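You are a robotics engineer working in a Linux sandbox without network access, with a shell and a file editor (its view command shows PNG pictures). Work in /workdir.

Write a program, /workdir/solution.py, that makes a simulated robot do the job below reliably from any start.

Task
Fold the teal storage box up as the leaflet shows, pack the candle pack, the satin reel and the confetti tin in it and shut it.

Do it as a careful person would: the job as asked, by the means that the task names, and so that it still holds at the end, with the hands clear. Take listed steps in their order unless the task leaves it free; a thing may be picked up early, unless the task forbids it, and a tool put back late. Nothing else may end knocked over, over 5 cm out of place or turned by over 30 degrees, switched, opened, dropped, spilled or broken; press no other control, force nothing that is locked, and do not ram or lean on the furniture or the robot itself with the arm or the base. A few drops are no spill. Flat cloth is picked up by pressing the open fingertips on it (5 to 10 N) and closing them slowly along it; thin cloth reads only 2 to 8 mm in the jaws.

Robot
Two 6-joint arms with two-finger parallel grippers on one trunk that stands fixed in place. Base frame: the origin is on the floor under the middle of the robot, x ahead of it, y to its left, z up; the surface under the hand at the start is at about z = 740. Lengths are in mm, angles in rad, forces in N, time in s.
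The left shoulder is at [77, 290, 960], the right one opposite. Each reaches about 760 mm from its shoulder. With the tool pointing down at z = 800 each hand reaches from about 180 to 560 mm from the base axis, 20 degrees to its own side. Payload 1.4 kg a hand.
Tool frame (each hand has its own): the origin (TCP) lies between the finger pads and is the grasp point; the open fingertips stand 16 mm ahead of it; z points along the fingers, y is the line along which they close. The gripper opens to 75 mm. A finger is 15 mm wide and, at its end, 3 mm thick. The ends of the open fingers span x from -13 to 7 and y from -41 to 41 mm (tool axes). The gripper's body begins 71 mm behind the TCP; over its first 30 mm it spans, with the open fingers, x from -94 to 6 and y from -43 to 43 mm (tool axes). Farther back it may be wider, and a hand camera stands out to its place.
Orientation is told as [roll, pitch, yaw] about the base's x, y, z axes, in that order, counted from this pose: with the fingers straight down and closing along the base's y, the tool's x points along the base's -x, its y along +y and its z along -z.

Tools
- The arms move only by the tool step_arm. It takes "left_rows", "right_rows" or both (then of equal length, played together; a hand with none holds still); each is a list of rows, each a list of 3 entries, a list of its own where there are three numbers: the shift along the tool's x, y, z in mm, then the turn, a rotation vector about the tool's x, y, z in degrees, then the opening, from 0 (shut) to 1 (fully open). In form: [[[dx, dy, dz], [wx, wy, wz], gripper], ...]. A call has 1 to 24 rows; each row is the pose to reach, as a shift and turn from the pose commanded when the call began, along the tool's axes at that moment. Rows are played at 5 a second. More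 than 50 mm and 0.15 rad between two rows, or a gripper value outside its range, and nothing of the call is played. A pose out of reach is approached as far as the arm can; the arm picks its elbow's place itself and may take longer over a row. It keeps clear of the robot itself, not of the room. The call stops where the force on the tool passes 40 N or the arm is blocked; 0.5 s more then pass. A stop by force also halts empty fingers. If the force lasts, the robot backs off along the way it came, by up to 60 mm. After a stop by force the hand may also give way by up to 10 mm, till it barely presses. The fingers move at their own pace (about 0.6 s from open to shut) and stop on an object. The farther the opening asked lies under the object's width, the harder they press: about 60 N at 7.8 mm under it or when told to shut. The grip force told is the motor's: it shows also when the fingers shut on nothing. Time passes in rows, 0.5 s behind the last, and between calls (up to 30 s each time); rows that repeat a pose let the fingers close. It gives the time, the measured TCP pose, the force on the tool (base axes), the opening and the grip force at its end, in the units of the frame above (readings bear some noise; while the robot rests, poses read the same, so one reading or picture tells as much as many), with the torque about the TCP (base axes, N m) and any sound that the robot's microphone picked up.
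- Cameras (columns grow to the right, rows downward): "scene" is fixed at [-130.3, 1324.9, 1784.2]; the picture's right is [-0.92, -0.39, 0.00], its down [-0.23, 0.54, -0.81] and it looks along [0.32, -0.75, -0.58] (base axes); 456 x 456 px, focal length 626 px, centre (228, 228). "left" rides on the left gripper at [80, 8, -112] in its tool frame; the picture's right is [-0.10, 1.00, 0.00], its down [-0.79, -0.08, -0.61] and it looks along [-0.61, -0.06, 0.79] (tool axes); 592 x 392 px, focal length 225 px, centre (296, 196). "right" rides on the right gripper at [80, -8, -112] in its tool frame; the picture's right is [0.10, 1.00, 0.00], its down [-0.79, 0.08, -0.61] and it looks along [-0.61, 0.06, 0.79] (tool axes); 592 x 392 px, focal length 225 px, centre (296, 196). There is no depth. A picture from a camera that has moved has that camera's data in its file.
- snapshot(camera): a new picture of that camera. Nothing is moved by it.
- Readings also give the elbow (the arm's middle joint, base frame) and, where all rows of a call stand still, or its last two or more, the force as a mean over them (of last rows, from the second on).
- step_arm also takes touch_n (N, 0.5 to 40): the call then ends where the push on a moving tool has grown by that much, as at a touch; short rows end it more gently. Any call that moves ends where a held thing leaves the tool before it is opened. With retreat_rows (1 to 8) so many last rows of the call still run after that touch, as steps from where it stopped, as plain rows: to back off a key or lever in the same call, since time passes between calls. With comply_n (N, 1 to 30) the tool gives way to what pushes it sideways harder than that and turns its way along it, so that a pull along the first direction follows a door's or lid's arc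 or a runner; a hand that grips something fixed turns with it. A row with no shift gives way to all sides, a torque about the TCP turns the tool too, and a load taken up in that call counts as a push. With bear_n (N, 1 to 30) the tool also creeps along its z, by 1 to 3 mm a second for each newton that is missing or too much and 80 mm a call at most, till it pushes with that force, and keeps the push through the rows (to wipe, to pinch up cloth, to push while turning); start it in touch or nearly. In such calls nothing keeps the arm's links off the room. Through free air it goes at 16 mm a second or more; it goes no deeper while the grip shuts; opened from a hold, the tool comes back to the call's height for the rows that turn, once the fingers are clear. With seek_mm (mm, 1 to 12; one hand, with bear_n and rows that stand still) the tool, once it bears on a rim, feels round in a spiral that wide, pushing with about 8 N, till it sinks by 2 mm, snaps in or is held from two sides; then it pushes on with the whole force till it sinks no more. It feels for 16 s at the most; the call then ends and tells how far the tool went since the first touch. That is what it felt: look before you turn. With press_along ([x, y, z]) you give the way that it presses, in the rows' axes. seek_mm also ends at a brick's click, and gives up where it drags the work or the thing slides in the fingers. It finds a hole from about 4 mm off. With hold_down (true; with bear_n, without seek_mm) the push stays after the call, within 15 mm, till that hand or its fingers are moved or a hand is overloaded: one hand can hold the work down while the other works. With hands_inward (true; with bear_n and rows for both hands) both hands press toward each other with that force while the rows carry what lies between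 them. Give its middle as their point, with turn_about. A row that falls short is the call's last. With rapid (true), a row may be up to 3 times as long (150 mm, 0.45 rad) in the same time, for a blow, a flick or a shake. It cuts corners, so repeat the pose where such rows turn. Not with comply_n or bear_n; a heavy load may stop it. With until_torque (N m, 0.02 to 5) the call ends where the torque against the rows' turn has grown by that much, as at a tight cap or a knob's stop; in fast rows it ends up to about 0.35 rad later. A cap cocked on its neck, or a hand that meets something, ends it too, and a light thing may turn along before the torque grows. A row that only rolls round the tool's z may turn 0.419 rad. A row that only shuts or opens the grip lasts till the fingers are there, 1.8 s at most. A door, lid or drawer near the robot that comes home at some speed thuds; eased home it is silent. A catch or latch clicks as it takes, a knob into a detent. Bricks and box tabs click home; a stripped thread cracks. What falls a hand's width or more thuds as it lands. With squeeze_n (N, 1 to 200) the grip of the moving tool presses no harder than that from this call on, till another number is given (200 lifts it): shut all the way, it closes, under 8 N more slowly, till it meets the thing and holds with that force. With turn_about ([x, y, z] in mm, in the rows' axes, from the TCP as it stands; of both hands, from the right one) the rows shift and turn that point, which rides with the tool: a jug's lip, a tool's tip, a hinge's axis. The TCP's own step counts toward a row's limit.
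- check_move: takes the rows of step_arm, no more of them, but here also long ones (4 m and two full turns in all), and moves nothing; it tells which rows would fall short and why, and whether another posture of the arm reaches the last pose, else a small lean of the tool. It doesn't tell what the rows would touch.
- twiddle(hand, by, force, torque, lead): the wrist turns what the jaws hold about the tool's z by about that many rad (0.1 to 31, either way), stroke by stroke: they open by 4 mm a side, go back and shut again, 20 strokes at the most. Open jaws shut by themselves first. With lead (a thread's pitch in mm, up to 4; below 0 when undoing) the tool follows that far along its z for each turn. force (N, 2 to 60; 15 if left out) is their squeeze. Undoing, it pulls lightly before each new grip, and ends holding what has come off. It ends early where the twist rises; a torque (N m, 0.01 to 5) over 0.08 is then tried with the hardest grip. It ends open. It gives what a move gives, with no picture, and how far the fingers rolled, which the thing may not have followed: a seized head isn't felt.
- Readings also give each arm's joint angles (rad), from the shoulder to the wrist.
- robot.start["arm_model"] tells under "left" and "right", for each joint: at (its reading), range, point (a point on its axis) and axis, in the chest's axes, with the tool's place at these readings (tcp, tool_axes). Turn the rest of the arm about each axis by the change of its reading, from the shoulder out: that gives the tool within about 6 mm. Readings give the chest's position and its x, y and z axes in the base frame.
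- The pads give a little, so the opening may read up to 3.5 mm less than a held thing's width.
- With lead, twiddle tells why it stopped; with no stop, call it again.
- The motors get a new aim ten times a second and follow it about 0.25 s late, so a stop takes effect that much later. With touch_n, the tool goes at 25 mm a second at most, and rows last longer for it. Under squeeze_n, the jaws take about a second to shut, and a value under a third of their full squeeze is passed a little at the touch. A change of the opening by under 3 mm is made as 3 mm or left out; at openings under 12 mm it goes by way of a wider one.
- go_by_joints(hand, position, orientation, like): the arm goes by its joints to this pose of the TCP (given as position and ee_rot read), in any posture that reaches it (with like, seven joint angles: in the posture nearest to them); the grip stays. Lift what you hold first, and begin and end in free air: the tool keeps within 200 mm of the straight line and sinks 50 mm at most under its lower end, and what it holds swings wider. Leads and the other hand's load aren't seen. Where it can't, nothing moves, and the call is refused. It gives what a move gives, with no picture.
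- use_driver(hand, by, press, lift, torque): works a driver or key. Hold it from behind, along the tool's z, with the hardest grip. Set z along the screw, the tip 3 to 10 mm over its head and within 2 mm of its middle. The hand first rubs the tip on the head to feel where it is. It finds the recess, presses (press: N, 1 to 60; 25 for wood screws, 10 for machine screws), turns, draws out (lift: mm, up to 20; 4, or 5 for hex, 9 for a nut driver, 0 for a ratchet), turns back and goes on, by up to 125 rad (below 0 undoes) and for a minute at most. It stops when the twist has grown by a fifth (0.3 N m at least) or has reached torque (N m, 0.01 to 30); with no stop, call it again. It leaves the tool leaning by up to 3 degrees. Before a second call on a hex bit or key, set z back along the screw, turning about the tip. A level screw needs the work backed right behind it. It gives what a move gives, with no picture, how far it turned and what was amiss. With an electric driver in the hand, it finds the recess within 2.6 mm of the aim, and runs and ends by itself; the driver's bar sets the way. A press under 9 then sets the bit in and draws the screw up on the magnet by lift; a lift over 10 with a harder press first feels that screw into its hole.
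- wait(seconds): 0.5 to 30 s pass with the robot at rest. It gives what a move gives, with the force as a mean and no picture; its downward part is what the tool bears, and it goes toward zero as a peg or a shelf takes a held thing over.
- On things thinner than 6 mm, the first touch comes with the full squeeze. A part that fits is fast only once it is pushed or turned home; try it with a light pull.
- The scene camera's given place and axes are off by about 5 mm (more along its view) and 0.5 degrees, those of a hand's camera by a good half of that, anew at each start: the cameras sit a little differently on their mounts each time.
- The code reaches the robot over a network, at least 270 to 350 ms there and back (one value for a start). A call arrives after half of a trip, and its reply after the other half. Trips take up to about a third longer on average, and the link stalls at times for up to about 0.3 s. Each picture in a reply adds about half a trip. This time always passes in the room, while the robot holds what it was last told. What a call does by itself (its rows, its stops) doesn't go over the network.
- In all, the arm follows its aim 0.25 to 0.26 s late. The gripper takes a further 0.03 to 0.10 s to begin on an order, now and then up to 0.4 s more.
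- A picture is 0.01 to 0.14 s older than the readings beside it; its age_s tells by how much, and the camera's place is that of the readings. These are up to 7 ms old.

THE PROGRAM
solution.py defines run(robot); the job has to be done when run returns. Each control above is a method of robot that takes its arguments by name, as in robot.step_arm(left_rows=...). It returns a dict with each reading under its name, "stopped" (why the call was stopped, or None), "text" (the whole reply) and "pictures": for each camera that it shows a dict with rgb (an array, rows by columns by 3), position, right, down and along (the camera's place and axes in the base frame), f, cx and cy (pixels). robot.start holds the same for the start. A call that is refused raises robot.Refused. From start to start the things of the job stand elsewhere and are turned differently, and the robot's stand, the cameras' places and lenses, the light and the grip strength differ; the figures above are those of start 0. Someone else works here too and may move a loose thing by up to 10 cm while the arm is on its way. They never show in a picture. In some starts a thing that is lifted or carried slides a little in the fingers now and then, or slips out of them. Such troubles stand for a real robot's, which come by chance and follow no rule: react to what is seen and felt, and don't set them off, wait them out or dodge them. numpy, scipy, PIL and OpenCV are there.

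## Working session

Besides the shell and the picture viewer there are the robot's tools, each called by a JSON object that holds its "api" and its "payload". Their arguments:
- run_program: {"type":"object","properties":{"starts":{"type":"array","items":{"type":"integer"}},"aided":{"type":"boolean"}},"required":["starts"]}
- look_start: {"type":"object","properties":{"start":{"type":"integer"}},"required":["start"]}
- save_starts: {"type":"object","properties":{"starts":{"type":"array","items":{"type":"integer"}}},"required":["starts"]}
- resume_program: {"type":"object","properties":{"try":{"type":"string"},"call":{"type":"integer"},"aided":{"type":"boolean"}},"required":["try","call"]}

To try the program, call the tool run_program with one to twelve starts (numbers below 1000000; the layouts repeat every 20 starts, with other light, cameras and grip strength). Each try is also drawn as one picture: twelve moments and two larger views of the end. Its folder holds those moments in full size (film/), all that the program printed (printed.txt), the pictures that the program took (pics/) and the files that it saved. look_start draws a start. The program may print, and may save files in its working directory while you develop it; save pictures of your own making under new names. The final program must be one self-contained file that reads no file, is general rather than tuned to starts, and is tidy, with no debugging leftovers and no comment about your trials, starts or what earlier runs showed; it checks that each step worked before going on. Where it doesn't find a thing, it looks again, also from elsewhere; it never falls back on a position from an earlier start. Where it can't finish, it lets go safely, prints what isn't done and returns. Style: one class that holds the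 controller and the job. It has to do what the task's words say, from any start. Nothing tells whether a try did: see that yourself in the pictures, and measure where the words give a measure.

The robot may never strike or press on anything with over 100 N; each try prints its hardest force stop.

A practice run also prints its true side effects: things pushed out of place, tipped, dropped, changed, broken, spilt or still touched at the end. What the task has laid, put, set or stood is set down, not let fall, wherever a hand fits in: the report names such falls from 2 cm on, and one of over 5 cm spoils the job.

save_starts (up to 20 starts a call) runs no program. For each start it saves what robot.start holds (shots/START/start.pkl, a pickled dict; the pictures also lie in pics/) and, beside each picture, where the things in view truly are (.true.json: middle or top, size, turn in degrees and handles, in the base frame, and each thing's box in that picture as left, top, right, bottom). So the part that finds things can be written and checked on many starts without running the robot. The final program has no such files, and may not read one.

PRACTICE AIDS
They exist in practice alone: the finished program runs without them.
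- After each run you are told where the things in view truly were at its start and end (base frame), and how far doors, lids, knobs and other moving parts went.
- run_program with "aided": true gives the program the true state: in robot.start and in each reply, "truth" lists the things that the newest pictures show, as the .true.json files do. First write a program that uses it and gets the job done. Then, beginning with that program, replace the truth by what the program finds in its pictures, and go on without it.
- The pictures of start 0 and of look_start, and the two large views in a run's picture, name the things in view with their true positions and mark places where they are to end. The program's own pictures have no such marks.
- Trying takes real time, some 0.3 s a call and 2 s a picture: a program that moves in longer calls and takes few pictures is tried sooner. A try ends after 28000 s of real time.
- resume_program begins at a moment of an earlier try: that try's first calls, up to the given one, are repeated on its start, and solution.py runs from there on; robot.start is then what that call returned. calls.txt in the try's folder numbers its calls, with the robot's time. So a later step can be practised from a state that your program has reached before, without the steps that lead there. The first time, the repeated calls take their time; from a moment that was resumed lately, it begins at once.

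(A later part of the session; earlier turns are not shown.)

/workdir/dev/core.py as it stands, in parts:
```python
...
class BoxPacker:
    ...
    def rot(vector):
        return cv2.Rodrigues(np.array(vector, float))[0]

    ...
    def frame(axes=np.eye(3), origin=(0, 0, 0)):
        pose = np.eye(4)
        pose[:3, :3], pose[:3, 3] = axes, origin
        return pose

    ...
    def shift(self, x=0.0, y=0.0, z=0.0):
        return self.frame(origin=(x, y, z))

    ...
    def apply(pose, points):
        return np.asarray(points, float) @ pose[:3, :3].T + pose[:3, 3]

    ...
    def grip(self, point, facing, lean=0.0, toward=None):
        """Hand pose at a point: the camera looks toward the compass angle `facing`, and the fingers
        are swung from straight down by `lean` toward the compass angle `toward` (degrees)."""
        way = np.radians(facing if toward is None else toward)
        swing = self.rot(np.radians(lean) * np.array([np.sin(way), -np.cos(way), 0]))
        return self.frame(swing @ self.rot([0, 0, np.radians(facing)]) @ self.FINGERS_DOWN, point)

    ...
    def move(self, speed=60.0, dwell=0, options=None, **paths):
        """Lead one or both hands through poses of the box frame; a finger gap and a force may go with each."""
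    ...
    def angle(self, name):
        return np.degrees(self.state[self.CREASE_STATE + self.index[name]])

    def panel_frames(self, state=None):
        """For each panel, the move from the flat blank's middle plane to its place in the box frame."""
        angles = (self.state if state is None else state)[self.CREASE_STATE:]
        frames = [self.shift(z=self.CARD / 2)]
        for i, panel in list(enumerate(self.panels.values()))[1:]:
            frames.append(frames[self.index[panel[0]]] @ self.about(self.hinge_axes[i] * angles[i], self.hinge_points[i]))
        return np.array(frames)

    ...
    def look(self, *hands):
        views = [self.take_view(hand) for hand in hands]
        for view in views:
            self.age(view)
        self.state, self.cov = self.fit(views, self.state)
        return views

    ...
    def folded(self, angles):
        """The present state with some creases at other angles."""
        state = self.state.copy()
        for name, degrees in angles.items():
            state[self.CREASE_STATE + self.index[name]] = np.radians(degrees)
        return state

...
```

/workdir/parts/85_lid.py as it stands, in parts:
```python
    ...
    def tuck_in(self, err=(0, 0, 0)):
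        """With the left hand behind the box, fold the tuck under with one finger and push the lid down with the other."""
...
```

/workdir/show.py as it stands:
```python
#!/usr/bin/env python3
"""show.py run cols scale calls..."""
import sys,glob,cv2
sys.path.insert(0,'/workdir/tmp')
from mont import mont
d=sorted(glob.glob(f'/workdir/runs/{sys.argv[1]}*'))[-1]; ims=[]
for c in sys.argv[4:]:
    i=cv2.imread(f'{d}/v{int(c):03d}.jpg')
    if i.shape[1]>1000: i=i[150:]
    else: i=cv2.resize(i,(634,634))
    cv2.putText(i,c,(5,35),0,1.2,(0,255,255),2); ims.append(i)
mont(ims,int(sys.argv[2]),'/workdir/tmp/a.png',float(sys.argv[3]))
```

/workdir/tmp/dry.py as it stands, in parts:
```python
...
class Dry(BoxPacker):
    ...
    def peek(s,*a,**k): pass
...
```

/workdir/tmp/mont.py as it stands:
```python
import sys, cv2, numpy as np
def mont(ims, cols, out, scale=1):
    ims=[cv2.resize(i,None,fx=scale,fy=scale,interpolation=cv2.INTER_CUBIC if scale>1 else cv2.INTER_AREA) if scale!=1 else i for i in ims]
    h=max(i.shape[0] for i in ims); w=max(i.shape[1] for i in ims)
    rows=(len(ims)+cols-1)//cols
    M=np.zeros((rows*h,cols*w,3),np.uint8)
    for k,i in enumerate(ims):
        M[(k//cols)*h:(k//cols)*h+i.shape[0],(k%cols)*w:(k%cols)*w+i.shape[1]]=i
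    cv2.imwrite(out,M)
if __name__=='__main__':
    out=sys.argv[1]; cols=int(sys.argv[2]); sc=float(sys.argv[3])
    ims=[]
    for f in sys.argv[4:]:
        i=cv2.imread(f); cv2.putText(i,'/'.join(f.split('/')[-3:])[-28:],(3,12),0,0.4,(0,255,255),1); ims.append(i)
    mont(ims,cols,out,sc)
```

```bash
cd /workdir; cat parts/70_sides.py parts/80_goods.py parts/85_lid.py
```

```text
    # ------------------------------------------------------------------ side walls

    def take_front(self, hand):
        """Take hold of the standing front wall from the hand's own side."""
        degrees = max(self.angle("front"), 68)
        held = self.front_grip(hand, degrees, 35)
        around = self.frame(held[:3, :3], self.front_grip(hand, self.angle("front"))[:3, 3])
        self.move(140, **{hand: (self.shift(0, -22, 40) @ around, 44)})
        self.look(hand)
        self.move(50, 3, **{hand: [around, (held, 0)]})
        self.grasp(hand, "front", degrees)

    def poke(self, name, spot, degrees, attitude, clear=0.0, **others):
        """Pose, gap and force with which the shut fingertips hold a spot of a panel at an angle from outside."""
        i = self.index[name]
        frame = self.panel_frames(self.folded({name: degrees, **others}))[i]
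        inward = frame[:3, 2]
        tip = max((attitude[:3, :3] @ (x, y, 0) for x in (-5, 6.5) for y in (-1.8, 1.8)), key=inward.dot)
        point = self.apply(frame, (*spot, -self.CARD / 2 - clear - inward @ tip))
        lever = (spot - self.hinge_points[i, :2]) @ self.panels[name][1]
        length = np.ptp(np.array(self.panels[name][3]) @ self.hinge_axes[i, :2])
        force = 0 if clear else self.CREASE_STIFFNESS * length * (degrees - self.sprung(degrees)) / lever
        return self.frame(attitude[:3, :3], point), 0, force * inward

    def fold_ear(self, hand, wall):
        """Push an ear far into the box and hold it there, so that it stays turned in."""
        name, side = f"{hand} {wall} ear", self.SIDE[hand]
        spot, (first, last) = (132 * side, 84 * self.panels[wall][1][1]), np.array(self.EAR_ATTITUDES[name])

        def at(degrees, clear=0.0):
            return self.poke(name, spot, degrees, self.grip((0, 0, 0), *(first + (last - first) * degrees / 140)), clear)

        start, away = self.angle(name), self.shift(45 * side, 0, 30)
        self.move(150, **{hand: [(away @ at(start, 16)[0], 0), at(start, 16)]})
        self.move(60, 12, **{hand: [at(a) for a in np.linspace(start, 148, 9)]})
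        self.peek("left", "right", tag="pushed")
        self.move(90, **{hand: [at(115, 1), at(95, 1), at(75, 12)]})
        self.move(150, **{hand: away @ self.aimed(hand)})
        self.expect(name, 84, 5)
        self.look("left", "right")

    def roll_side(self, hand):
        """Lift a side flap, lead it over the ears with one finger while the other backs its outer wall, and pinch it home."""
        side, holder = self.SIDE[hand], next(iter(self.holding))
        x, y = self.state[self.BOX_STATE][:2]

        def led(x, z, lean, gap, force=(0, 0)):
            attitude = self.rot([0, np.radians(lean) * side, 0]) @ self.grip((0, 0, 0), 90, 31)[:3, :3]
            return (self.frame(attitude, (x * side, -4, z)) @ self.shift(y=-side * gap / 2), gap,
                    np.array([force[0] * side, 0, force[1]]))

        self.reshape(self.place(x, y, -90, 19, 0, 12 * side))
        flat = self.inverse(self.box()) @ self.frame(self.rot([0, 0, -np.pi / 2]), (x, y, self.TABLE))
        self.move(150, **{hand: (flat @ led(255, 110, 48, 0)[0], 0)})
        self.look("left", "right")
        self.move(70, **{hand: [flat @ led(x, z, 50, 0)[0] for x, z in ((240, 45), (200, 32))]})
        self.reshape(self.place(x, y), press={holder: 4})
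        self.peek(hand, tag="under")
        self.move(45, **{hand: [led(180, 70, 50, 0), led(150, 97, 50, 30), led(112, 108, 50, 69), led(76, 102, 50, 69)]})
        self.peek(hand, tag="up")
        self.clicks = 0
        self.move(50, **{hand: [led(49, 86, 48, 70, (-2, -0.5)), led(43, 64, 32, 62, (-1.5, -1.5)), led(48, 44, 16, 50, (0, -2.5)),
                                led(60, 28, 2, 37, (0, -2.5)), led(74, 21, 0, 23, (0, -2))]})
        self.peek(hand, tag="in")
        for _ in range(4):
            self.move(30, 4, **{hand: led(90, 22, 0, 0)})
            self.await_jaws(hand)
            self.peek(hand, tag="shut")
            if self.clicks >= 2:
                break
            self.move(30, 3, **{hand: (self.aimed(hand), 18)})
            self.peek(hand, tag="eased")
        self.holding[hand] = hand + " back ear"

    def clamp_ears(self):
        """Pinch the tips of both right ears and push them down to the floor: one hand then keeps both walls upright."""
        def at(y, z):
            return self.grip((91, y, z), 90, 38)

        self.move(140, right=[(self.shift(50) @ at(-10, 100), 44), at(-10, 75)])
        self.look("left", "right")
        self.move(50, 1, right=at(14, 25))
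        self.look("left", "right")
        self.move(30, right=at(14, 25))
        self.settle("right")
        self.move(60, 3, {"squeeze_n": 6}, right=(at(14, 25), 0))
        self.await_jaws("right")
        self.peek("left", "right", tag="pinched")
        self.move(25, 2, right=(at(8, 10), 0, np.array([0, -2, -10.0])))
        self.peek("left", "right", tag="down")
        self.move(25, 3, {"squeeze_n": 200}, right=(self.where("right"), 0, np.array([0, 0, -8.0])))
        self.peek("left", "right", tag="tight")

    # ------------------------------------------------------------------ the goods

    def patches(self, view, name):
        """The outlines of the largest patches of a good's colour in a view."""
        rgb = cv2.GaussianBlur(view["rgb"].astype(np.float32), (0, 0), 0.8)
        white = np.median(rgb[rgb.min(2) >= np.percentile(rgb.min(2), 85)], axis=0)
        hue, saturation, value = cv2.split(cv2.cvtColor(rgb / white, cv2.COLOR_RGB2HSV))
        its_hue, palest = self.GOODS[name]["colour"]
        mask = (np.abs(hue - its_hue) < 18) & (saturation > palest) & (value > 0.12) & (view["hidden"] == 0)
        mask = cv2.morphologyEx(mask.astype(np.uint8), cv2.MORPH_CLOSE, np.ones((7, 7)))
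        mask = cv2.morphologyEx(mask, cv2.MORPH_OPEN, np.ones((3, 3)))
        contours = cv2.findContours(mask, cv2.RETR_EXTERNAL, cv2.CHAIN_APPROX_NONE)[0]
        return [c[:, 0] for c in sorted(contours, key=cv2.contourArea)[:-5:-1] if cv2.contourArea(c) > 60]

    def fit_good(self, name, view, contour):
        """The place (x, y and yaw in the room) that gives a good this outline, and by how many mm it misfits."""
        good = self.GOODS[name]
        plan = np.multiply([(1, 1), (1, -1), (-1, 1), (-1, -1)] if good["oblong"] else self.COMPASS, good["half size"])
        solid = np.array([(x, y, z) for x, y in plan for z in good["heights"]])
        extremes = contour[(contour @ self.COMPASS.T).argmax(0)]
        free = cv2.dilate(view["hidden"], np.ones((5, 5)), borderValue=1)[extremes[:, 1], extremes[:, 0]] == 0
        camera = self.camera(view)
        ray = camera[:3, :3] @ np.r_[extremes.mean(0) - (view["cx"], view["cy"]), view["f"]]
        guess = camera[:3, 3] + ray * (self.FLOOR + 12 - camera[2, 3]) / min(ray[2], -1)

        def misfit(place):
            local = self.apply(self.inverse(camera) @ self.frame(self.rot([0, 0, place[2]]), (*place[:2], self.FLOOR)), solid)
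            beyond = (self.project(view, local) @ self.COMPASS.T).max(0) - (extremes * self.COMPASS).sum(1) - 1
            return np.where(free, beyond, np.minimum(beyond, 0)) * local[:, 2].mean() / view["f"]

        best = min((least_squares(misfit, (*guess[:2], yaw), loss="soft_l1", x_scale=(9, 9, 0.3), max_nfev=25)
                    for yaw in ((-1.6, -0.6, 0.5) if good["oblong"] else (0,))), key=lambda fit: fit.cost)
        return best.x, np.abs(best.fun).sum() / free.sum() if free.mean() > 0.55 else np.inf

    def spot_good(self, name, view):
        """Where a view shows a good, as x, y and yaw (degrees) in the box frame, or None."""
        for contour in self.patches(view, name):
            (x, y, yaw), misfit = self.fit_good(name, view, contour)
            if misfit < 3.5 and 235 < x < 720 and abs(y) < 600:
                return np.r_[self.apply(self.inverse(self.box()), (x, y, self.FLOOR))[:2], np.degrees(yaw) + 90 - self.askew()]
        return None

    def over_good(self, spot, lean, height=0.0, back=0.0):
        """Hand pose that takes a good lying at x, y and yaw, or waits above and before it."""
        heading = self.frame(self.rot([0, 0, np.radians(spot[2])]), (*spot[:2], self.FLOOR - self.TABLE))
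        return heading @ self.grip((0, 4 - back, 7.5 + height), 90, lean)

    def find_good(self, name):
        """Look for a good from one place after another."""
        room = self.inverse(self.box())
        for x, y, facing in ((430, -170, 0), (430, -20, 20), (400, -320, -10), (320, -120, 0)):
            self.move(170, 1, right=(room @ self.grip((x, y, 860), facing, 10), self.FULL_GAP))
            spot = self.spot_good(name, self.look("right")[0])
            if spot is not None:
                return spot
        raise RuntimeError(f"the {name} is not to be seen")

    def pick_good(self, name):
        """Close in on a good until two looks in a row agree on its place, and lift it."""
        good, spot = self.GOODS[name], self.find_good(name)

        def headed(spot):
            if spot is None:
                raise RuntimeError(f"the {name} has gone from its place")
            return np.r_[spot[:2], (spot[2] + 70) % 180 - 70 if good["oblong"] else -self.askew()]

        nearer = headed(spot)
        for _ in range(4):
            self.move(150, 1, right=self.over_good(nearer, 14, 55, 12))
            spot = headed(self.spot_good(name, self.look("right")[0]))
            self.move(120, 1, right=self.over_good(spot, good["lean"], 28))
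            self.settle("right")
            nearer = headed(self.spot_good(name, self.take_view("right")))
            self.log(name, spot, nearer, self.goods())
            if np.linalg.norm((nearer - spot) * (1, 0.6, 0.5)) < 9:
                break
        else:
            raise RuntimeError(f"the place of the {name} is unclear")
        self.move(50, 1, right=self.over_good(spot, good["lean"]))
        self.settle("right")
        self.move(100, 4, {"squeeze_n": 25}, right=(self.aimed("right"), 0))
        self.await_jaws("right")
        self.move(80, right=self.over_good(spot, good["lean"], 30))
        self.check_load(name)

    def check_load(self, name):
        if not 38 < self.gap_now("right") < 56:
            raise RuntimeError(f"the {name} is not in the hand")

    def stow_good(self, name):
        """Fetch a good and set it down on its place in the box."""
        good = self.GOODS[name]
        (x, y), lean = good["slot"], good["lean"]
        self.pick_good(name)
        self.disturb(3)
        self.look("left")
        entry = min(y - 12, -20)
        self.move(130, right=[self.over_good((along, entry, 0), lean, height) for along, height in ((215, 36), (140, 80))])
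        self.check_load(name)
        self.move(110, 1, right=self.over_good((x, entry, 0), lean, 78))
        self.check_load(name)
        self.look("left", "right")
        self.move(60, right=[self.over_good((x, np.clip(y - 3, -22, 8), 0), lean, height) for height in (68, 5)])
        self.move(30, 1, right=(self.over_good((x, y, 0), lean, -1), 0, np.array([0, 0, -2.0])))
        self.peek("left", "right", tag="down")
        self.move(40, 3, right=(self.aimed("right"), self.gap_now("right") + 9))
        self.move(90, 0, {"squeeze_n": 200}, right=[self.over_good((x, y, 0), lean, 25), self.over_good((x, entry, 0), lean, 80)])
        self.peek("left", "right", tag="up")
        self.log(self.goods())
        self.move(150, right=self.over_good((215, entry - 10, 0), lean, 90))

    # ------------------------------------------------------------------ the lid

    def take_flaps(self, **names):
        """Take hold of flaps of the upright lid, each hand from its own side."""
        held = {}
        for hand, name in names.items():
            side, (x, y, lean) = self.SIDE[hand], (57, 256, 90) if name == "tuck" else (115, 178, 49)
            upright = self.panel_frames()[self.index[name]] @ self.frame(self.rot([-np.pi / 2, 0, 0]), (x * side, y, 0))
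            held[hand] = upright @ self.grip((0, 0, 0), 90 + 90 * side, lean)
        self.move(150, **{hand: (pose @ self.shift(z=-65), 44) for hand, pose in held.items()})
        self.look("left", "right")
        self.move(50, 3, **{hand: [pose, (pose, 0)] for hand, pose in held.items()})
        for hand, name in names.items():
            self.grasp(hand, name, self.angle(name))

    def crease_lid(self):
        """Fold each wing well over, and the tuck forward, while the other hand holds the lid by a wing."""
        self.take_flaps(left="left wing", right="right wing")
        self.reshape(self.place(400, 90), {"right wing": 122})
        self.look("left", "right")
        self.reshape(angles={"right wing": 58, "left wing": 122})
        self.look("left", "right")
        self.reshape(self.place(410, 160), {"left wing": 60})
        self.let_go("right", 30, 60)
        self.take_flaps(right="tuck")
        self.reshape(angles={"tuck": 95})
        self.look("left", "right")
        self.reshape(self.place(410, 50), {"tuck": 48})
        self.let_go("right", 30, 70)
        self.let_go("left", 30, 60)
        self.disturb(5)
        self.look("left", "right")

    def enter_wings(self):
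        """On each side, push the wing in with one finger and tip the lid with the other until the wings are inside the walls."""
        def astride(hand, lid, degrees, gap, press=0.0, clear=0.0):
            side, name = self.SIDE[hand], hand + " wing"
            attitude = self.rot([np.radians(0.75 * lid), 0, 0]) @ self.grip((0, 0, 0), 90 + 98 * side, 58)[:3, :3]
            tip = self.poke(name, ((82 + min(gap, 37)) * side, 196), max(degrees, self.angle(name)), attitude, lid=lid)[0]
            return self.shift(clear * side) @ tip @ self.shift(y=-side * gap / 2), gap, press * np.array([0, -0.3, -1])

        def both(*stages):
            return {hand: [astride(hand, *stage) for stage in stages] for hand in self.HANDS}

        lid = self.angle("lid")
        self.move(150, **both((lid, 0, 50, 0, 35), (lid, 0, 50, 0, 20)))
        self.look("left", "right")
        self.move(40, 1, **both((lid, 0, 50), (lid, 80, 50), (lid, 100, 50), (lid, 108, 37)))
        self.move(40, 3, **both((20, 108, 37, 2), (40, 108, 36, 3), (55, 108, 32, 3), (63, 108, 30, 3)))
        self.peek("left", "right", tag="down")
        self.move(40, **both((62, 88, 31, 1), (62, 88, 31, 1, 8)))
        self.peek("left", "right", tag="half")
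        self.move(80, **both((60, 88, 50, 0, 40)))
        self.peek("left", "right", tag="off")

    def tuck_in(self, err=(0, 0, 0)):
        """With the left hand behind the box, fold the tuck under with one finger and push the lid down with the other."""
        def astride(y, z, gap=64, force=(0, 0)):
            attitude = self.rot([0.35, 0, 0]) @ self.grip((0, 0, 0), 180, 30)[:3, :3]
            return self.shift(*err) @ self.frame(attitude, (10, y, z + 3)) @ self.shift(y=-gap / 2), gap, np.r_[0, force]

        def on_tuck(lid, degrees):
            return self.apply(self.panel_frames(self.folded({"lid": lid, "tuck": degrees}))[self.index["tuck"]], (0, 275, -1.4))[1:]

        def lead(*stages):
            self.move(30, 1, left=[(fence, 0, force * (0, -0.8, 0)) for _, _, force in stages], right=list(stages))
            self.peek("left", "right")

        fence, lid, start = self.grip((0, 61, 42), 40, 40, -15), self.angle("lid"), self.angle("tuck")
        y, z = on_tuck(lid, start)
        self.move(150, left=[(self.shift(-125, 15, 45) @ fence, 0), self.shift(0, 16) @ fence],
                  right=[(self.shift(110) @ astride(y, z + 35)[0], 64), astride(y, z + 25)])
        self.look("left", "right")
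        self.move(40, left=fence, right=astride(*on_tuck(lid, start)))
        lead(astride(*on_tuck(lid + 3, 72), 64, (0.5, -2)), astride(*on_tuck(50, 92), 64, (2.3, -2)), astride(-41, 88, 64, (3.5, -1)))
        lead(astride(-41, 88, 46, (3.5, -1)))
        lead(astride(-42, 66, 46, (3.5, -4)))
        self.move(50, left=[fence, self.shift(0, 16) @ fence], right=[astride(-50, 80, 60), astride(-56, 130, 70)])
        self.peek("left", "right", tag="off")

    def press_lid(self):
        def at(lid, clear=0.0):
            return self.poke("lid", (0, 210), lid, self.grip((0, 0, 0), 150, 25), clear)[0]

        start = self.angle("lid")
        self.move(120, right=[(at(start, 45), self.gap["right"]), (at(start, 25), 0)])
        self.move(30, right=[at(start), (at(80), 0, np.array([0, 0, -3.0])), (at(90), 0, np.array([0, 0, -4.0]))])
        self.peek("left", "right", tag="90")
        self.move(30, 20, right=(at(91), 0, np.array([0, 0, -12.0])))
        self.peek("left", "right", tag="pressed")
        self.move(60, right=at(90, 70))
        self.peek("left", "right", tag="off")
```

```bash
cd /workdir; cat dev/common.py dev/harness.py dev/hooks.py
```

```text
def survey(d):
    d.hush=1
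    for h in d.HANDS:
        v=d.take_view(h,d.robot.start['pictures'][h]); d.fit_lens(v) or d.log('no lens')
        if h=='left': d.locate_blank(v)
    W=d.inverse(d.box())
    d.move(150,left=W@d.grip((340,240,900),-50,10),right=W@d.grip((370,-20,900),60,15),dwell=1); d.look('left','right')
    d.move(150,left=W@d.grip((330,200,850),0,0),right=W@d.grip((340,0,840),20,25),dwell=1); d.look('left','right')
    d.move(150,left=W@d.grip((430,280,840),-95,30),right=W@d.grip((420,40,850),100,25,60),dwell=1); d.look('left','right')
    d.hush=0

import pickle, base64, time, traceback
np.set_printoptions(precision=1, suppress=True, linewidth=200)
TRUE = {'front':'front wall','back':'back wall','lid':'lid','tuck':'tuck flap'}
for _s in ('left ','right '):
    TRUE.update({_s+'front ear':_s+'front ear',_s+'back ear':_s+'back ear',_s+'outer':_s+'outer wall',_s+'top':_s+'wall top',_s+'inner':_s+'inner wall',_s+'wing':_s+'lid wing'})
def short(n):
    n=n.replace('teal storage box ','')
    return {'front wall':'F','back wall':'B','front':'F','back':'B','lid':'lid','tuck':'tuck'}.get(n) or ('tuck' if n.split()[0] not in('left','right') else n[0].upper()+{'front ear':'fe','back ear':'be','outer wall':'o','outer':'o','wall top':'t','top':'t','inner wall':'i','inner':'i','lid wing':'w','wing':'w'}[n.split(' ',1)[1]])
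STATIC=('robot','reading','plan','panels','index','carried','hinge_axes','hinge_points','rim_points','rim_normals','rim_owner','rim_beyond','logf','states','views','edge_distance')
class Spy:
    def __init__(s,robot,dev): s._r=robot; s._d=dev; s.start=robot.start; s.Refused=robot.Refused
    def __getattr__(s,name):
        def call(**k):
            d=s._d
            if name!='step_arm': d.keep()
            r=getattr(s._r,name)(**k); d.calls+=1
            if name=='snapshot':
                d.truth=r.get('truth') or []
            extra=[l for l in r['text'].split('\n') if not l.startswith(('left_','right_','time_s','chest','taken')) and 'joints allow' not in l]
            if extra or r['stopped']: d.log('!!',[e[:110] for e in extra])
            return r
        return call
class Dev(BoxPacker):
    def __init__(s,robot):
        s.logf=open('log.txt','w'); s.states={}; s.views=[]; s.calls=0; s.truth=robot.start.get('truth') or []
        if SAVED:
            s.build_blank(); s.holding={}; s.__dict__.update(pickle.loads(base64.b64decode(SAVED))); s.reading=s.last_reading
        else: super().__init__(robot)
        s.robot=Spy(robot,s)
    def keep(s):
        s.last_reading={k:v for k,v in s.reading.items() if k not in('pictures','truth')}
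        s.states[s.calls]=pickle.dumps({k:v for k,v in s.__dict__.items() if k not in STATIC})
    def play(s,*a,**k):
        s.keep(); return super().play(*a,**k)
    def step(s,*a,**k):
        r=super().step(*a,**k); s.keep(); return r
    def log(s,*a): print('[%d]'%s.calls,*a,file=s.logf,flush=True)
    def tr(s):
        o=[]
        for t in s.truth:
            if t['name']=='teal storage box': o.insert(0,'box %d,%d,%d y%d t%d'%(*t['centre'],t['yaw'],t['tilt']))
            elif 'now' in t and abs(t['now'])>=1: o.append('%s=%d'%(short(t['name']),t['now']))
        return ' '.join(o[:1]+sorted(o[1:]))
    def goods(s):
        for t in s.truth:
            if t['name']=='teal storage box': s.truebox=s.frame(s.rot([0,0,np.radians(t['yaw'])]),np.subtract(t['centre'],(0,0,1.4)))
        B=s.inverse(getattr(s,'truebox',s.box()))
        return ' '.join('%s %s y%d t%d'%(t['name'][:6],s.apply(B,t['centre']),t['yaw'],t['tilt']) for t in s.truth if t['name'] in s.GOODS)
    def est(s):
        b=s.state[s.BOX_STATE]
        return 'box %.0f,%.0f,%.0f y%.0f t%.0f '%(b[0],b[1],b[2]+1.4,np.degrees(b[5]),np.degrees(np.hypot(b[3],b[4])))+' '.join(sorted('%s=%.0f'%(short(n),s.angle(n)) for n in list(s.panels)[1:] if abs(s.angle(n))>=1))
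    def hs(s,h):
        w=s.where(h)[:3,3]
        return '%s %s off%s F%s g%.1f'%(h[0],w,w-s.aimed(h)[:3,3],np.round(np.array(s.reading[h+'_contact_force'])@s.box()[:3,:3]).astype(int),s.reading[h+'_finger_gap'])
    def take_view(s,hand,picture=None):
        v=super().take_view(hand,picture); v['call']=s.calls
        s.views.append(dict(call=s.calls,hand=hand,pic={k:v[k] for k in('rgb','position','right','down','along','f','cx','cy')},truth=s.truth))
        return v
    def draw(s,v):
        im=cv2.resize((255*(v['rgb'][...,::-1]/255.)**0.75).astype('u1'),None,fx=2,fy=2,interpolation=cv2.INTER_CUBIC)
        m=s.edge_model(v,s.state); f=s.find_edges(v,m,1.5+.5*m['scale'])[1]
        for p,g in zip(m['pixels'],f): cv2.circle(im,tuple(np.round(p*2+.5).astype(int).tolist()),1,(0,255,255) if g else (0,0,255),-1)
        cv2.imwrite('v%03d.jpg'%v['call'],cv2.rotate(im,cv2.ROTATE_180))
    def look(s,*hands,**k):
        vs=super().look(*hands,**k)
        for v in vs: s.draw(v)
        if not getattr(s,'hush',0): s.log(*['%s%d/%d'%(v['hand'][0],*s.support(v)) for v in vs],s.est(),'|T',s.tr())
        return vs
    def peek(s,*hands,tag='',box=False):
        """picture, with the truth taken over"""
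        T={}
        vs=[]
        for h in hands:
            if h=='scene':
                r=s.robot.snapshot(camera=h); cv2.imwrite('v%03d.jpg'%s.calls,cv2.resize(r['pictures'][h]['rgb'][...,::-1],None,fx=1.72,fy=1.72,interpolation=cv2.INTER_CUBIC))
            else: vs.append(s.take_view(h))
            T.update({t['name']:t for t in s.truth})
        s.truth=list(T.values()); names={short(n):n for n in list(s.panels)[1:]}
        for t in s.truth:
            if 'now' in t: s.expect(names[short(t['name'])],t['now'],0.5)
            elif box and t['name']=='teal storage box':
                b=s.state[s.BOX_STATE]; now=np.array([*t['centre'][:2],np.radians(t['yaw'])])
                if not hasattr(s,'boxoff'): s.boxoff=b[[0,1,5]]-now
                b[[0,1,5]]=now+s.boxoff
        for v in vs: s.draw(v)
        s.log(tag,s.tr(),'|',' | '.join(s.hs(h) for h in hands if h!='scene'))
def run(robot):
    d=Dev(robot)
    try: experiment(d)
    except Exception: d.log(' / '.join(l.strip()[:150] for l in traceback.format_exc().split('\n')[3:] if l.strip() and l.strip()[0] not in '~^' and 'File' not in l))
    d.keep(); d.log('end',d.reading['time_s'],'cpu',round(time.process_time()))
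    pickle.dump(d.states,open('states.pkl','wb')); pickle.dump(d.views,open('views.pkl','wb'))
def _aj(s,hand):
    g=BoxPacker.await_jaws(s,hand); s.log('jaws',s.hs(hand)); return g
Dev.await_jaws=_aj
def _aj(s,hand):
    g=BoxPacker.await_jaws(s,hand); s.log('jaws',s.hs(hand)); return g
Dev.await_jaws=_aj
def led(d, x, z, lean, gap, force=(0, 0), side=1):
    attitude = d.rot([0, np.radians(lean) * side, 0]) @ d.grip((0, 0, 0), 90, 31)[:3, :3]
    return (d.frame(attitude, (x * side, -4, z)) @ d.shift(y=-side * gap / 2), gap, np.array([force[0] * side, 0, force[1]]))
Dev.lim={}
Dev.clicks=0
def tilt(d,h):
    w=d.where(h); return 'tilt %.1f yaw %.1f'%(np.degrees(np.arcsin(w[2,1])),np.degrees(np.arcsin(w[1,1])))
```

```bash
cd /workdir; ls runs | tr '\n' ' '; echo; for r in 069 070 071 072 073; do echo == $r; cat runs/${r}_*/log.txt | sed -E 's/ [LR](be|fe|i|o|t)=[0-9]+//g' | cut -c1-230; done; ls runs/073*; cat tmp/dry.py tmp/d2.py
```

```text
002_start1 003_start1 004_start2 004_start3 005_start2 006_start2 007_start2 008_start2 009_start2 010_start2 011_start2 012_start2 013_start2 014_start2 015_start2 016_start2 017_start2 018_start2 019_start2 020_start2 021_start2 022_start2 023_start2 024_start2 025_start2 026_start2 027_start2 028_start2 029_start0 030_start0 030_start11 030_start4 031_start0 032_start0 032_start5 033_start0 034_start0 035_start0 036_start0 037_start0 038_start0 039_start0 040_start0 041_start0 042_start0 043_start0 044_start0 045_start0 046_start0 047_start0 048_start0 049_start0 050_start0 051_start0 052_start0 053_start0 054_start0 055_start0 056_start0 057_start0 058_start0 059_start0 060_start0 061_start0 062_start0 063_start0 064_start0 065_start0 066_start0 067_start0 068_start0 069_start0 070_start0 071_start0 072_start0 073_start0 
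== 069
[372] l72/77 r120/135 box 407,50,741 y-89 t0 B=91 F=89 Lw=88 Rw=88 lid=48 tuck=47 |T box 403,48,741 y-90 t0 B=91 F=89 Lw=87 Rw=87 lid=47 tuck=46
[376] (48, 60) box 403,47,741 y-90 t0 B=91 F=89 Lw=88 Rw=88 lid=52 tuck=54 | l [-0.1 61.9 38.1] off[-0.1 -0.1 -3.9] F[ 1  6 -1] g0.0 | r [  8.3 -29.9 119.2] off[ 0.3 -3.6 -3.6] F[-4  5  1] g73.5
[379] (50, 85) box 403,47,741 y-90 t0 B=91 F=89 Lw=88 Rw=88 lid=58 tuck=67 | l [-0.3 60.8 38.5] off[-0.3 -1.2 -3.5] F[ 1  8 -2] g0.0 | r [  9.4 -33.2 106.2] off[ 1.4 -7.1 -5. ] F[-4  5  1] g60.9
[382] (51, 110) box 403,47,741 y-90 t0 B=91 F=89 Lw=88 Rw=88 lid=62 tuck=83 | l [-0.5 60.2 38.8] off[-0.5 -1.8 -3.2] F[ 1 11 -2] g0.0 | r [ 10.  -31.5  99.5] off[ 2.  -9.6 -4.1] F[ 0 -5  1] g46.4
[385] (61, 110) box 403,47,741 y-90 t0 B=91 F=89 Lw=88 Rw=88 lid=71 tuck=86 | l [-0.6 60.1 38.6] off[-0.6 -1.9 -3.4] F[ 0  9 -1] g0.0 | r [  9.6 -34.7  85.3] off[ 1.6 -7.3 -4.5] F[-2 -1  3] g46.4
[388] (72, 110) box 406,48,741 y-90 t0 B=91 F=91 Lw=88 Rw=88 lid=78 tuck=85 | l [-0.2 62.3 38.1] off[-0.2  0.3 -3.9] F[ 0  6 -1] g0.0 | r [  7.3 -36.7  75.5] off[-0.7 -6.1  2. ] F[ 4 -6  6] g46.4
[391] off box 412,47,741 y-90 t0 B=91 F=91 Lw=88 Rw=88 lid=69 tuck=53 | l [ 0.6 76.3 42.2] off[0.6 0.3 0.2] F[-2 -6  1] g0.0 | r [  7.  -34.9  99.6] off[-1.   1.   0.8] F[-2  2 -2] g60.9
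[392]  box 412,47,741 y-90 t0 B=91 F=90 Lw=88 Rw=88 lid=69 tuck=53 | 
[392] end 594.7 cpu 2
== 070
[372] l75/82 r119/139 box 407,50,741 y-89 t0 B=91 F=89 Lw=88 Rw=88 lid=48 tuck=47 |T box 403,48,741 y-90 t0 B=91 F=89 Lw=87 Rw=87 lid=47 tuck=46
[374] r [  4.  -16.8 123.4] off[-4.  -0.6 13.8] F[ 0 -2  5] g42.9
[376] l95/103 r17/95 box 408,48,741 y-90 t0 B=91 F=89 Lw=88 Rw=88 lid=58 tuck=112 |T box 404,48,742 y-90 t1 B=90 F=89 Lw=88 Rw=88 lid=61 tuck=56
[377] r [  1.8 -28.1  86. ] off[-6.2  0.3  7.9] F[ 0 -6  5] g42.9
[379] l88/117 r47/94 box 417,47,741 y-90 t0 B=91 F=89 Lw=88 Rw=88 lid=81 tuck=112 |T box 413,48,741 y-90 t0 B=90 F=89 Lw=88 Rw=88 lid=84 tuck=55
[382] off box 416,45,741 y-88 t0 B=90 F=89 Lw=88 Rw=88 lid=73 tuck=50 | l [-0.9 75.9 41.1] off[-0.9 -0.1 -0.9] F[2 6 0] g0.0 | r [  7.1 -34.1  97.9] off[-0.9  0.4  0.1] F[ 4 -4 -1] g58.5
[383]  box 416,45,741 y-88 t0 B=90 F=89 Lw=88 Rw=88 lid=73 tuck=50 | 
[383] end 589.5 cpu 2
== 071
[372] l72/77 r121/134 box 407,50,741 y-89 t0 B=91 F=89 Lw=88 Rw=88 lid=48 tuck=47 |T box 403,48,741 y-90 t0 B=91 F=89 Lw=87 Rw=87 lid=47 tuck=46
[376] 85 box 403,47,741 y-90 t0 B=91 F=89 Lw=88 Rw=88 lid=63 tuck=80 | l [-0.1 60.3 40.1] off[-0.1 -1.7 -1.9] F[ 0  5 -2] g0.0 | r [  9.8 -32.9  94.7] off[ 1.8  0.4 -0.3] F[-3  0  1] g61.2
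[379] 100 box 405,46,741 y-89 t0 B=91 F=89 Lw=88 Rw=88 lid=61 tuck=83 | l [ 0.7 61.3 40.7] off[ 0.7 -0.7 -1.3] F[ 0  5 -2] g0.0 | r [ 11.7 -24.7 103.3] off[ 3.7  0.1 -1. ] F[ 3 -8  1] g52.8
[380] r [ 12.  -17.4 110. ] off[ 4.  -0.6  1.5] F[ 3 -9  3] g43.6
[382] l64/94 r35/116 box 408,47,741 y-89 t0 B=90 F=89 Lw=88 Rw=88 lid=55 tuck=112 |T box 406,46,744 y-88 t3 B=90 F=89 Lw=88 Rw=88 lid=59 tuck=94
[383] r [  8.  -20.2  88.2] off[-0.   7.5  9.3] F[ 0 -3  3] g43.3
[385] l70/102 r55/127 box 415,46,741 y-89 t0 B=91 F=89 Lw=88 Rw=88 lid=69 tuck=101 |T box 414,47,741 y-88 t0 B=90 F=89 Lw=88 Rw=88 lid=71 tuck=106
[388] off box 413,45,741 y-87 t0 B=90 F=89 Lw=88 Rw=88 lid=71 tuck=102 | l [ 0.1 76.2 41.8] off[ 0.1  0.2 -0.2] F[ 0  1 -1] g0.0 | r [  9.6 -35.8  95.7] off[ 1.6 -2.1 -3. ] F[ 2 -2  0] g58.7
[389]  box 413,45,741 y-87 t0 B=90 F=89 Lw=88 Rw=88 lid=71 tuck=102 | 
[389] end 594.7 cpu 2
== 072
[394] 90 box 413,45,741 y-87 t0 B=90 F=89 Lw=89 Rw=89 lid=91 tuck=88 | l [-190.2  -29.9   90. ] off[-0.2  0.1  0. ] F[0 2 0] g0.0 | r [  1.2 -37.3  61.2] off[ 1.2 -0.8 -4.6] F[-1  1  3] g0.0
[397] pressed box 413,45,741 y-87 t0 B=90 F=89 Lw=89 Rw=89 lid=91 tuck=88 | l [-190.4  -30.1   90. ] off[-0.4 -0.1  0. ] F[1 2 0] g0.0 | r [  2.4 -37.8  59.5] off[ 2.4 -0.9 -4.1] F[ 1  1 14] g0.0
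[400] off box 408,41,741 y-87 t0 B=91 F=89 Lw=89 Rw=89 lid=91 tuck=88 | l [-190.5  -30.3   90. ] off[-0.5 -0.3  0. ] F[1 2 0] g0.0 | r [  0.9 -38.3 132.3] off[ 0.9 -0.4 -3. ] F[-3  4 -1] g0.0
[403]  lid=91 B=91 F=89 Lw=89 Rw=89 tuck=88 | l [-190.5  -30.3   90. ] off[-0.5 -0.3  0. ] F[1 2 0] g0.0
[403] end 615.3 cpu 1
== 073
[357] l142/194 r145/197 box 409,52,741 y-90 t0 B=89 F=89 Lw=58 Rw=60 tuck=48 |T box 407,49,741 y-91 t0 Lw=59 Rw=61 tuck=46
[361] down box 402,49,741 y-90 t0 B=91 F=89 Lw=110 Rw=112 lid=68 tuck=46 | l [-78.  -22.7  75.7] off[-2.7 -6.6 -7.4] F[-2  1  4] g29.0 | r [ 77.8 -20.8  77.3] off[ 2.5 -4.7 -5.9] F[1 0 6] g28.8
[364] half box 400,49,741 y-90 t0 B=91 F=89 Lw=100 Rw=103 lid=65 tuck=46 | l [-82.6 -22.2  79. ] off[-1.  -4.1 -2.4] F[ 0  0 -1] g31.0 | r [ 81.6 -19.2  81.1] off[ 0.8 -1.1 -0.4] F[-1  1 -2] g31.9
[367] off box 400,50,741 y-90 t0 F=89 Lw=87 Rw=87 lid=42 tuck=46 | l [-115.4  -14.3   84.8] off[ 0.8 -0.4 -0.3] F[ 2  0 -4] g50.2 | r [115.3 -14.5  85.5] off[ 0.4 -0.6  0.4] F[-2  0 -2] g49.9
[369] l56/115 r80/122 box 405,53,741 y-89 t0 B=91 F=90 Lw=88 Rw=88 lid=42 tuck=47 |T box 400,50,741 y-90 t0 F=89 Lw=87 Rw=87 lid=42 tuck=46
[372] l115/120 r104/112 box 404,53,741 y-90 t0 B=91 F=90 Lw=88 Rw=88 lid=42 tuck=47 |T box 400,50,741 y-90 t0 B=91 F=89 Lw=87 Rw=87 lid=42 tuck=46
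[376]  box 399,49,741 y-89 t0 B=91 F=89 Lw=88 Rw=88 lid=53 tuck=111 | l [-0.1 59.9 39.6] off[-0.1 -1.1 -2.4] F[-1  1 -1] g0.0 | r [ 13.8 -14.2  98.3] off[ 3.8 -3.3 -3.7] F[ 0 -4  2] g65.1
[379]  box 399,49,741 y-89 t0 B=91 F=89 Lw=88 Rw=88 lid=50 tuck=123 | l [-0.1 60.  39.6] off[-0.1 -1.  -2.4] F[-2  2 -1] g0.0 | r [ 13.8 -13.7  99. ] off[3.7 5.7 0.1] F[-2  1  2] g46.4
[382]  box 399,49,741 y-89 t0 B=90 F=89 Lw=88 Rw=88 lid=61 tuck=131 | l [-0.1 60.  39.6] off[-0.1 -1.  -2.4] F[-2  1 -2] g0.0 | r [ 13.6 -11.5  82. ] off[3.6 9.  5.1] F[ 1 -2  5] g46.0
[385] off box 406,49,741 y-87 t0 B=90 F=89 Lw=87 Rw=87 lid=44 tuck=74 | l [ 0.8 75.4 43.3] off[ 0.8 -1.6  1.3] F[-1 -6  0] g0.0 | r [ 11.2 -24.3 142.2] off[ 1.2 -1.2 -2.8] F[ 1  0 -2] g69.7
[385] end 593.7 cpu 2
calls.txt
film
film.png
log.txt
pics
printed.txt
solution.py
states.pkl
v356.jpg
v357.jpg
v360.jpg
v361.jpg
v363.jpg
v364.jpg
v366.jpg
v367.jpg
v368.jpg
v369.jpg
v371.jpg
v372.jpg
v375.jpg
v376.jpg
v378.jpg
v379.jpg
v381.jpg
v382.jpg
v384.jpg
v385.jpg
views.pkl
"""dry run with ideal arms; prints clearances per move"""
from off import *
import traceback,inspect
SEEN=set()
class Dry(BoxPacker):
    clicks=0; follow={}; quiet=False; lim=dict(j=4,pl=12,tb=6,arm=18,pan=6); rows=0
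    def joints(s,h): return s.aim[h] if hasattr(s,'aim') else super().joints(h)
    def look(s,*a,**k): return []
    def gap_now(s,h): return s.gap[h] or (62 if any(f.function=='pinch_front' for f in inspect.stack(0)[:3]) else 2.8)
    def log(s,*a): pass
    def peek(s,*a,**k): pass
    def hs(s,h): return ''
    def play(s,tracks,**o):
        R={h:[] for h in s.HANDS}
        n=len(next(iter(tracks.values()))); s.rows+=n+5
        fr=[f for f in inspect.stack()[1:5] if f.function not in('move','play')][0]; loc=fr.frame.f_locals
        keep=s.state.copy()
        for i,row in enumerate(zip(*tracks.values())):
            for h,(q,g,F) in zip(tracks,row): s.aim[h],s.gap[h],s.push[h]=q,g,F
            if s.quiet or (i%2 and i<n-1): continue
            if fr.function=='reshape': s.state=loc['start']+(i+1)/n*(loc['goal']-loc['start'])
            elif fr.function in s.follow: s.follow[fr.function](s,loc,keep)
            o=None
            for h in s.HANDS:
                o=ev(s,h,(s.where(h),s.gap[h],s.push[h]),s.aim[h],list(s.panels),o); R[h].append(o)
        s.state=keep
        if s.quiet: return
        for h in s.HANDS:
            r=R[h]; L=s.lim
            if getattr(s,'only',0):
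                if h not in tracks: continue
                for x,y in zip(r,R['right']): x['arm']=y['arm']
            if min(x['jm'][0] for x in r)<L['j'] or min(x['plat'] for x in r)<L['pl'] or min(x['table'] for x in r)<L['tb'] or min(x['arm'] for x in r)<L['arm'] or min(x['panel'][0] for x in r)<L['pan']:
                t='%s:%s %s'%(fr.function,fr.code_context[0].strip()[5:32] if fr.code_context else '',h[0])+' '+fmt(r)[7:]
                k=(fr.function,h,fmt(r)[7:])
                if k not in SEEN: print(t)
                SEEN.add(k)
def dry(x=400,y=150,yaw=-90,**a):
    b=mk(x,y,yaw,cls=Dry); b.cov*=1e-6; setang(b,**a); b.quiet=True; b.home('left','right'); b.quiet=False; return b
def load(run,call):
    import glob
    b=mk(cls=Dry); b.__dict__.update(pickle.loads(pickle.load(open(sorted(glob.glob(f'/workdir/runs/{run}*'))[0]+'/states.pkl','rb'))[call])); b.reading=b.last_reading; b.cov=b.cov*1e-6
    return b
def _poke(s,loc,keep):
    k=s.index[loc['name']]; p=s.apply(s.inverse(s.panel_frames(keep)[k]),s.where(loc['hand'])[:3,3])-s.hinge_points[k]
    if np.any(s.push[loc['hand']]): s.state[s.CREASE_STATE+k]=keep[s.CREASE_STATE+k]+np.arctan2(p[2]+5,p[:2]@s.panels[loc['name']][1])
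Dry.follow['fold_ear']=_poke
SPOT={'confetti tin':(369,-172,-73),'satin reel':(448,-162,-93),'candle pack':(543,-152,-80)}
def _sg(s,n,v):
    x,y,a=SPOT[n]; return np.r_[s.apply(s.inverse(s.box()),(x,y,743))[:2],a+90-s.askew()]
Dry.spot_good=_sg; Dry.look=lambda s,*a:[0,0]; Dry.take_view=lambda s,*a:0; Dry.check_load=lambda s,n:0; Dry.truth=[]

Dry.goods=lambda s:""
from dry import *
d=load(sys.argv[1],int(sys.argv[2])); d.lim['j']=8; d.lim["pan"]=int(__import__("os").environ.get("P",4)); d.only=1; d.lim["arm"]=30
Dev=type('X',(),{}); exec(open('../dev/hooks.py').read()); exec(open('code.txt').read())
```

```bash
cd /workdir; python3 - <<'E'
import re
s=open('parts/85_lid.py').read()
a=s.index('    def tuck_in'); b=s.index('    def press_lid')
s=s[:a]+'''    def tuck_in(self, err=(0, 0, 0)):
        """With the left hand behind the box, fold the tuck under with one finger and push the lid down with the other."""
        def astride(y, z, gap=64, force=(0, 0), roll=0.35):
            attitude = self.rot([roll, 0, 0]) @ self.grip((0, 0, 0), 180, 30)[:3, :3]
            return self.shift(*err) @ self.frame(attitude, (10, y, z + 3)) @ self.shift(y=-gap / 2), gap, np.r_[0, force]

        def on_tuck(lid, degrees):
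            return self.apply(self.panel_frames(self.folded({"lid": lid, "tuck": degrees}))[self.index["tuck"]], (0, 275, -1.4))[1:]

        def lead(*stages):
            self.move(30, 1, left=[(fence, 0, force * (0, -0.8, 0)) for _, _, force in stages], right=list(stages))
            self.peek("left", "right")

        fence, lid, start = self.grip((0, 61, 42), 40, 40, -15), self.angle("lid"), self.angle("tuck")
        y, z = on_tuck(lid, start)
        self.move(150, left=[(self.shift(-125, 15, 45) @ fence, 0), self.shift(0, 16) @ fence],
                  right=[(self.shift(110) @ astride(y, z + 35)[0], 64), astride(y, z + 25)])
        self.look("left", "right")
        self.move(40, left=fence, right=astride(*on_tuck(lid, start)))
        lead(astride(*on_tuck(lid + 3, 72), 64, (0.5, -2)), astride(*on_tuck(50, 92), 64, (2.3, -2)), astride(-41, 88, 64, (3.5, -1)))
        lead(astride(-42, 86, 46, (2.8, -1)), astride(-43, 73, 46, (2.4, -2.5)))
        lead(astride(-45, 69, 46, (2, -4), 0.15))
        lead(astride(-54, 70, 52, (0, -4), 0.05))
        self.move(50, left=[fence, self.shift(0, 16) @ fence], right=[astride(-68, 74, 66, (0, -2), 0.05), astride(-68, 130, 70, (0, 0), 0.05)])
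        self.peek("left", "right", tag="off")

'''+s[b:]
open('parts/85_lid.py','w').write(s)
E
P=2 N=20 ./D "d.tuck_in()" 073 369
```

```text
lead:move(30, 1, left=[(fence, 0 l j4 31@7 pl 218 tb 67 pan 10 lid/fing@0 arm 27
lead:move(30, 1, left=[(fence, 0 r j4 65@0 pl 134 tb 120 pan -1 tuck/fing@5 arm 27
lead:move(30, 1, left=[(fence, 0 r j3 65@3 pl 142 tb 105 pan -1 tuck/fing@0 arm 31
lead:move(30, 1, left=[(fence, 0 r j4 66@2 pl 145 tb 105 pan -1 lid/fing@0 arm 33
lead:move(30, 1, left=[(fence, 0 r j4 58@1 pl 147 tb 106 pan -1 lid/fing@0 arm 33
tuck_in:move(50, left=[fence, self. r j4 48@4 pl 140 tb 110 pan -1 tuck/body@0 arm 37
```

{"api": "resume_program", "payload": {"try": "073_start0", "call": 369, "aided": true}}

```text
start 0: the program ran to its end; ended at 598 s after 19 calls; force stops 0; side effects: none; picture: runs/074_start0/film.png
truly, at the start (base frame, mm): teal storage box middle [388.0, 138.0, 741.0], turned -102.0 degrees; candle pack middle [543.0, -152.0, 753.0], turned -80.0 degrees; teal storage box inside top [392.0, 137.0, 743.0], turned -102.0 degrees; satin reel middle [448.0, -162.0, 754.0], turned -93.0 degrees; confetti tin middle [369.0, -172.0, 754.0], turned -73.0 degrees; parts tray middle [463.0, -161.0, 745.0], turned -83.0 degrees; teal storage box front wall middle [303.0, 156.0, 741.0], turned to 0.0 degrees (shut 90.0, open 0.0); teal storage box right inner wall middle [347.0, -49.0, 741.0], turned to 0.0 degrees (shut 90.0, open 0.0); teal storage box right front ear middle [280.0, 44.0, 741.0], turned to -0.0 degrees (shut 90.0, open 0.0); teal storage box right wall top middle [354.0, -17.0, 741.0], turned to 0.0 degrees (shut 90.0, open 0.0); teal storage box right outer wall middle [361.0, 16.0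, 741.0], turned to -0.0 degrees (shut 90.0, open 0.0); teal storage box left front ear middle [329.0, 268.0, 741.0], turned to -0.0 degrees (shut 90.0, open 0.0); teal storage box right back ear middle [447.0, 7.0, 741.0], turned to 0.0 degrees (shut 90.0, open 0.0); teal storage box back wall middle [473.0, 119.0, 741.0], turned to -0.0 degrees (shut 90.0, open 0.0); teal storage box left outer wall middle [414.0, 259.0, 741.0], turned to -0.0 degrees (shut 90.0, open 0.0); teal storage box left wall top middle [421.0, 292.0, 741.0], turned to 0.0 degrees (shut 90.0, open 0.0)
truly, at the end (base frame, mm): teal storage box middle [391.0, 46.0, 741.0], turned -88.0 degrees; candle pack middle [390.0, 79.0, 752.0], turned -87.0 degrees; satin reel middle [368.0, 15.0, 753.0], turned -92.0 degrees; confetti tin middle [417.0, 17.0, 753.0], turned -70.0 degrees; teal storage box tuck flap middle [344.0, 45.0, 861.0], turned to 77.9 degrees (shut 90.0, open 0.0); teal storage box back wall middle [447.0, 48.0, 772.0], turned to 91.2 degrees (shut 90.0, open 0.0); teal storage box lid middle [406.0, 47.0, 840.0], turned to 46.4 degrees (shut 90.0, open 0.0); teal storage box right lid wing middle [393.0, -37.0, 823.0], turned to 87.9 degrees (shut 90.0, open 0.0); teal storage box front wall middle [335.0, 44.0, 772.0], turned to 89.5 degrees (shut 90.0, open 0.0); teal storage box left lid wing middle [387.0, 129.0, 823.0], turned to 87.9 degrees (shut 90.0, open 0.0); teal storage box left inner wall middle [388.0, 133.0, 774.0], turned to 97.8 degrees (shut 90.0, open 0.0); teal storage box left wall top middle [388.0, 136.0, 803.0], turned to 81.4 degrees (shut 90.0, open 0.0); teal storage box left outer wall middle [388.0, 140.0, 772.0], turned to 89.6 degrees (shut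 90.0, open 0.0); teal storage box right outer wall middle [395.0, -47.0, 772.0], turned to 89.6 degrees (shut 90.0, open 0.0); parts tray middle [463.0, -161.0, 745.0], turned -83.0 degrees; box leaflet middle [800.0, 132.0, 873.0], turned -86.0 degrees
truly, parts that move: teal storage box front wall turns from 90 (shut) to 0 (open) degrees: 0 at the start, 0 to 89.5 on the way, 89.5 at the end; teal storage box right inner wall turns from 90 (shut) to 0 (open) degrees: 0 at the start, 0 to 98.7 on the way, 98.7 at the end; teal storage box right front ear turns from 90 (shut) to 0 (open) degrees: -0 at the start, -0 to 89.5 on the way, 89.5 at the end; teal storage box right wall top turns from 90 (shut) to 0 (open) degrees: 0 at the start, 0 to 80.5 on the way, 80.5 at the end; teal storage box right outer wall turns from 90 (shut) to 0 (open) degrees: -0 at the start, -0 to 89.6 on the way, 89.6 at the end; teal storage box left front ear turns from 90 (shut) to 0 (open) degrees: -0 at the start, -0 to -0 on the way, -0 at the end; teal storage box right back ear turns from 90 (shut) to 0 (open) degrees: 0 at the start, 0 to 0 on the way, 0 at the end; teal storage box back wall turns from 90 (shut) to 0 (open) degrees: -0 at the start, -0 to 91.3 on the way, 91.2 at the end
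```

```bash
cd /workdir; ./L2
```

```text
/workdir/runs/074_start0
[372] l113/118 r104/111 box 404,52,741 y-90 t0 B=91 F=90 Lw=88 Rw=88 lid=42 tuck=47 |T box 400,50,741 y-90 t0 B=91 F=89 Lw=87 Rw=87 lid=42 tuck=46
[376]  box 398,49,741 y-90 t0 B=91 F=89 Lw=88 Rw=88 lid=53 tuck=113 | l [-0.1 59.2 39.5] off[-0.1 -1.8 -2.5] F[ 0  6 -1] g0.0 | r [ 12.8 -13.6  99.2] off[ 2.8 -2.7 -2.8] F[ 3 -6  2] g65.3
[379]  box 398,49,741 y-89 t0 B=91 F=89 Lw=88 Rw=88 lid=55 tuck=127 | l [-0.  59.5 39.8] off[-0.  -1.5 -2.2] F[ 0  2 -1] g0.0 | r [ 12.5 -15.3  90.3] off[2.5 6.1 6.4] F[ 1 -2  6] g44.9
[382]  box 398,49,742 y-89 t1 B=90 F=89 Lw=88 Rw=88 lid=57 tuck=135 | l [ 0.2 60.2 40.1] off[ 0.2 -0.8 -1.9] F[ 0  4 -1] g0.0 | r [12.4 -8.5 87.1] off[ 2.4 13.8 11.6] F[ 7 -8  9] g45.1
[385]  box 398,50,741 y-90 t0 B=91 F=89 Lw=88 Rw=88 lid=56 tuck=130 | l [ 0.6 61.3 41.7] off[ 0.6  0.3 -0.3] F[-1 -3 -1] g0.0 | r [  9.2 -10.6  85.7] off[-0.8 17.4 11.4] F[ 2 -1  7] g52.8
[388] off box 391,46,741 y-88 t0 B=91 F=89 Lw=87 Rw=87 lid=46 tuck=77 | l [ 1.4 77.1 42.8] off[1.4 0.1 0.8] F[ 0 -2  0] g0.0 | r [ 13.3 -31.4 129.5] off[ 3.3  1.7 -5.3] F[ 1 -1 -2] g69.5
[388] end 597.3 cpu 2
```

```bash
cd /workdir; ./show.py 074 2 0.6 378 379 384 385
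```

```text
(no output)
```

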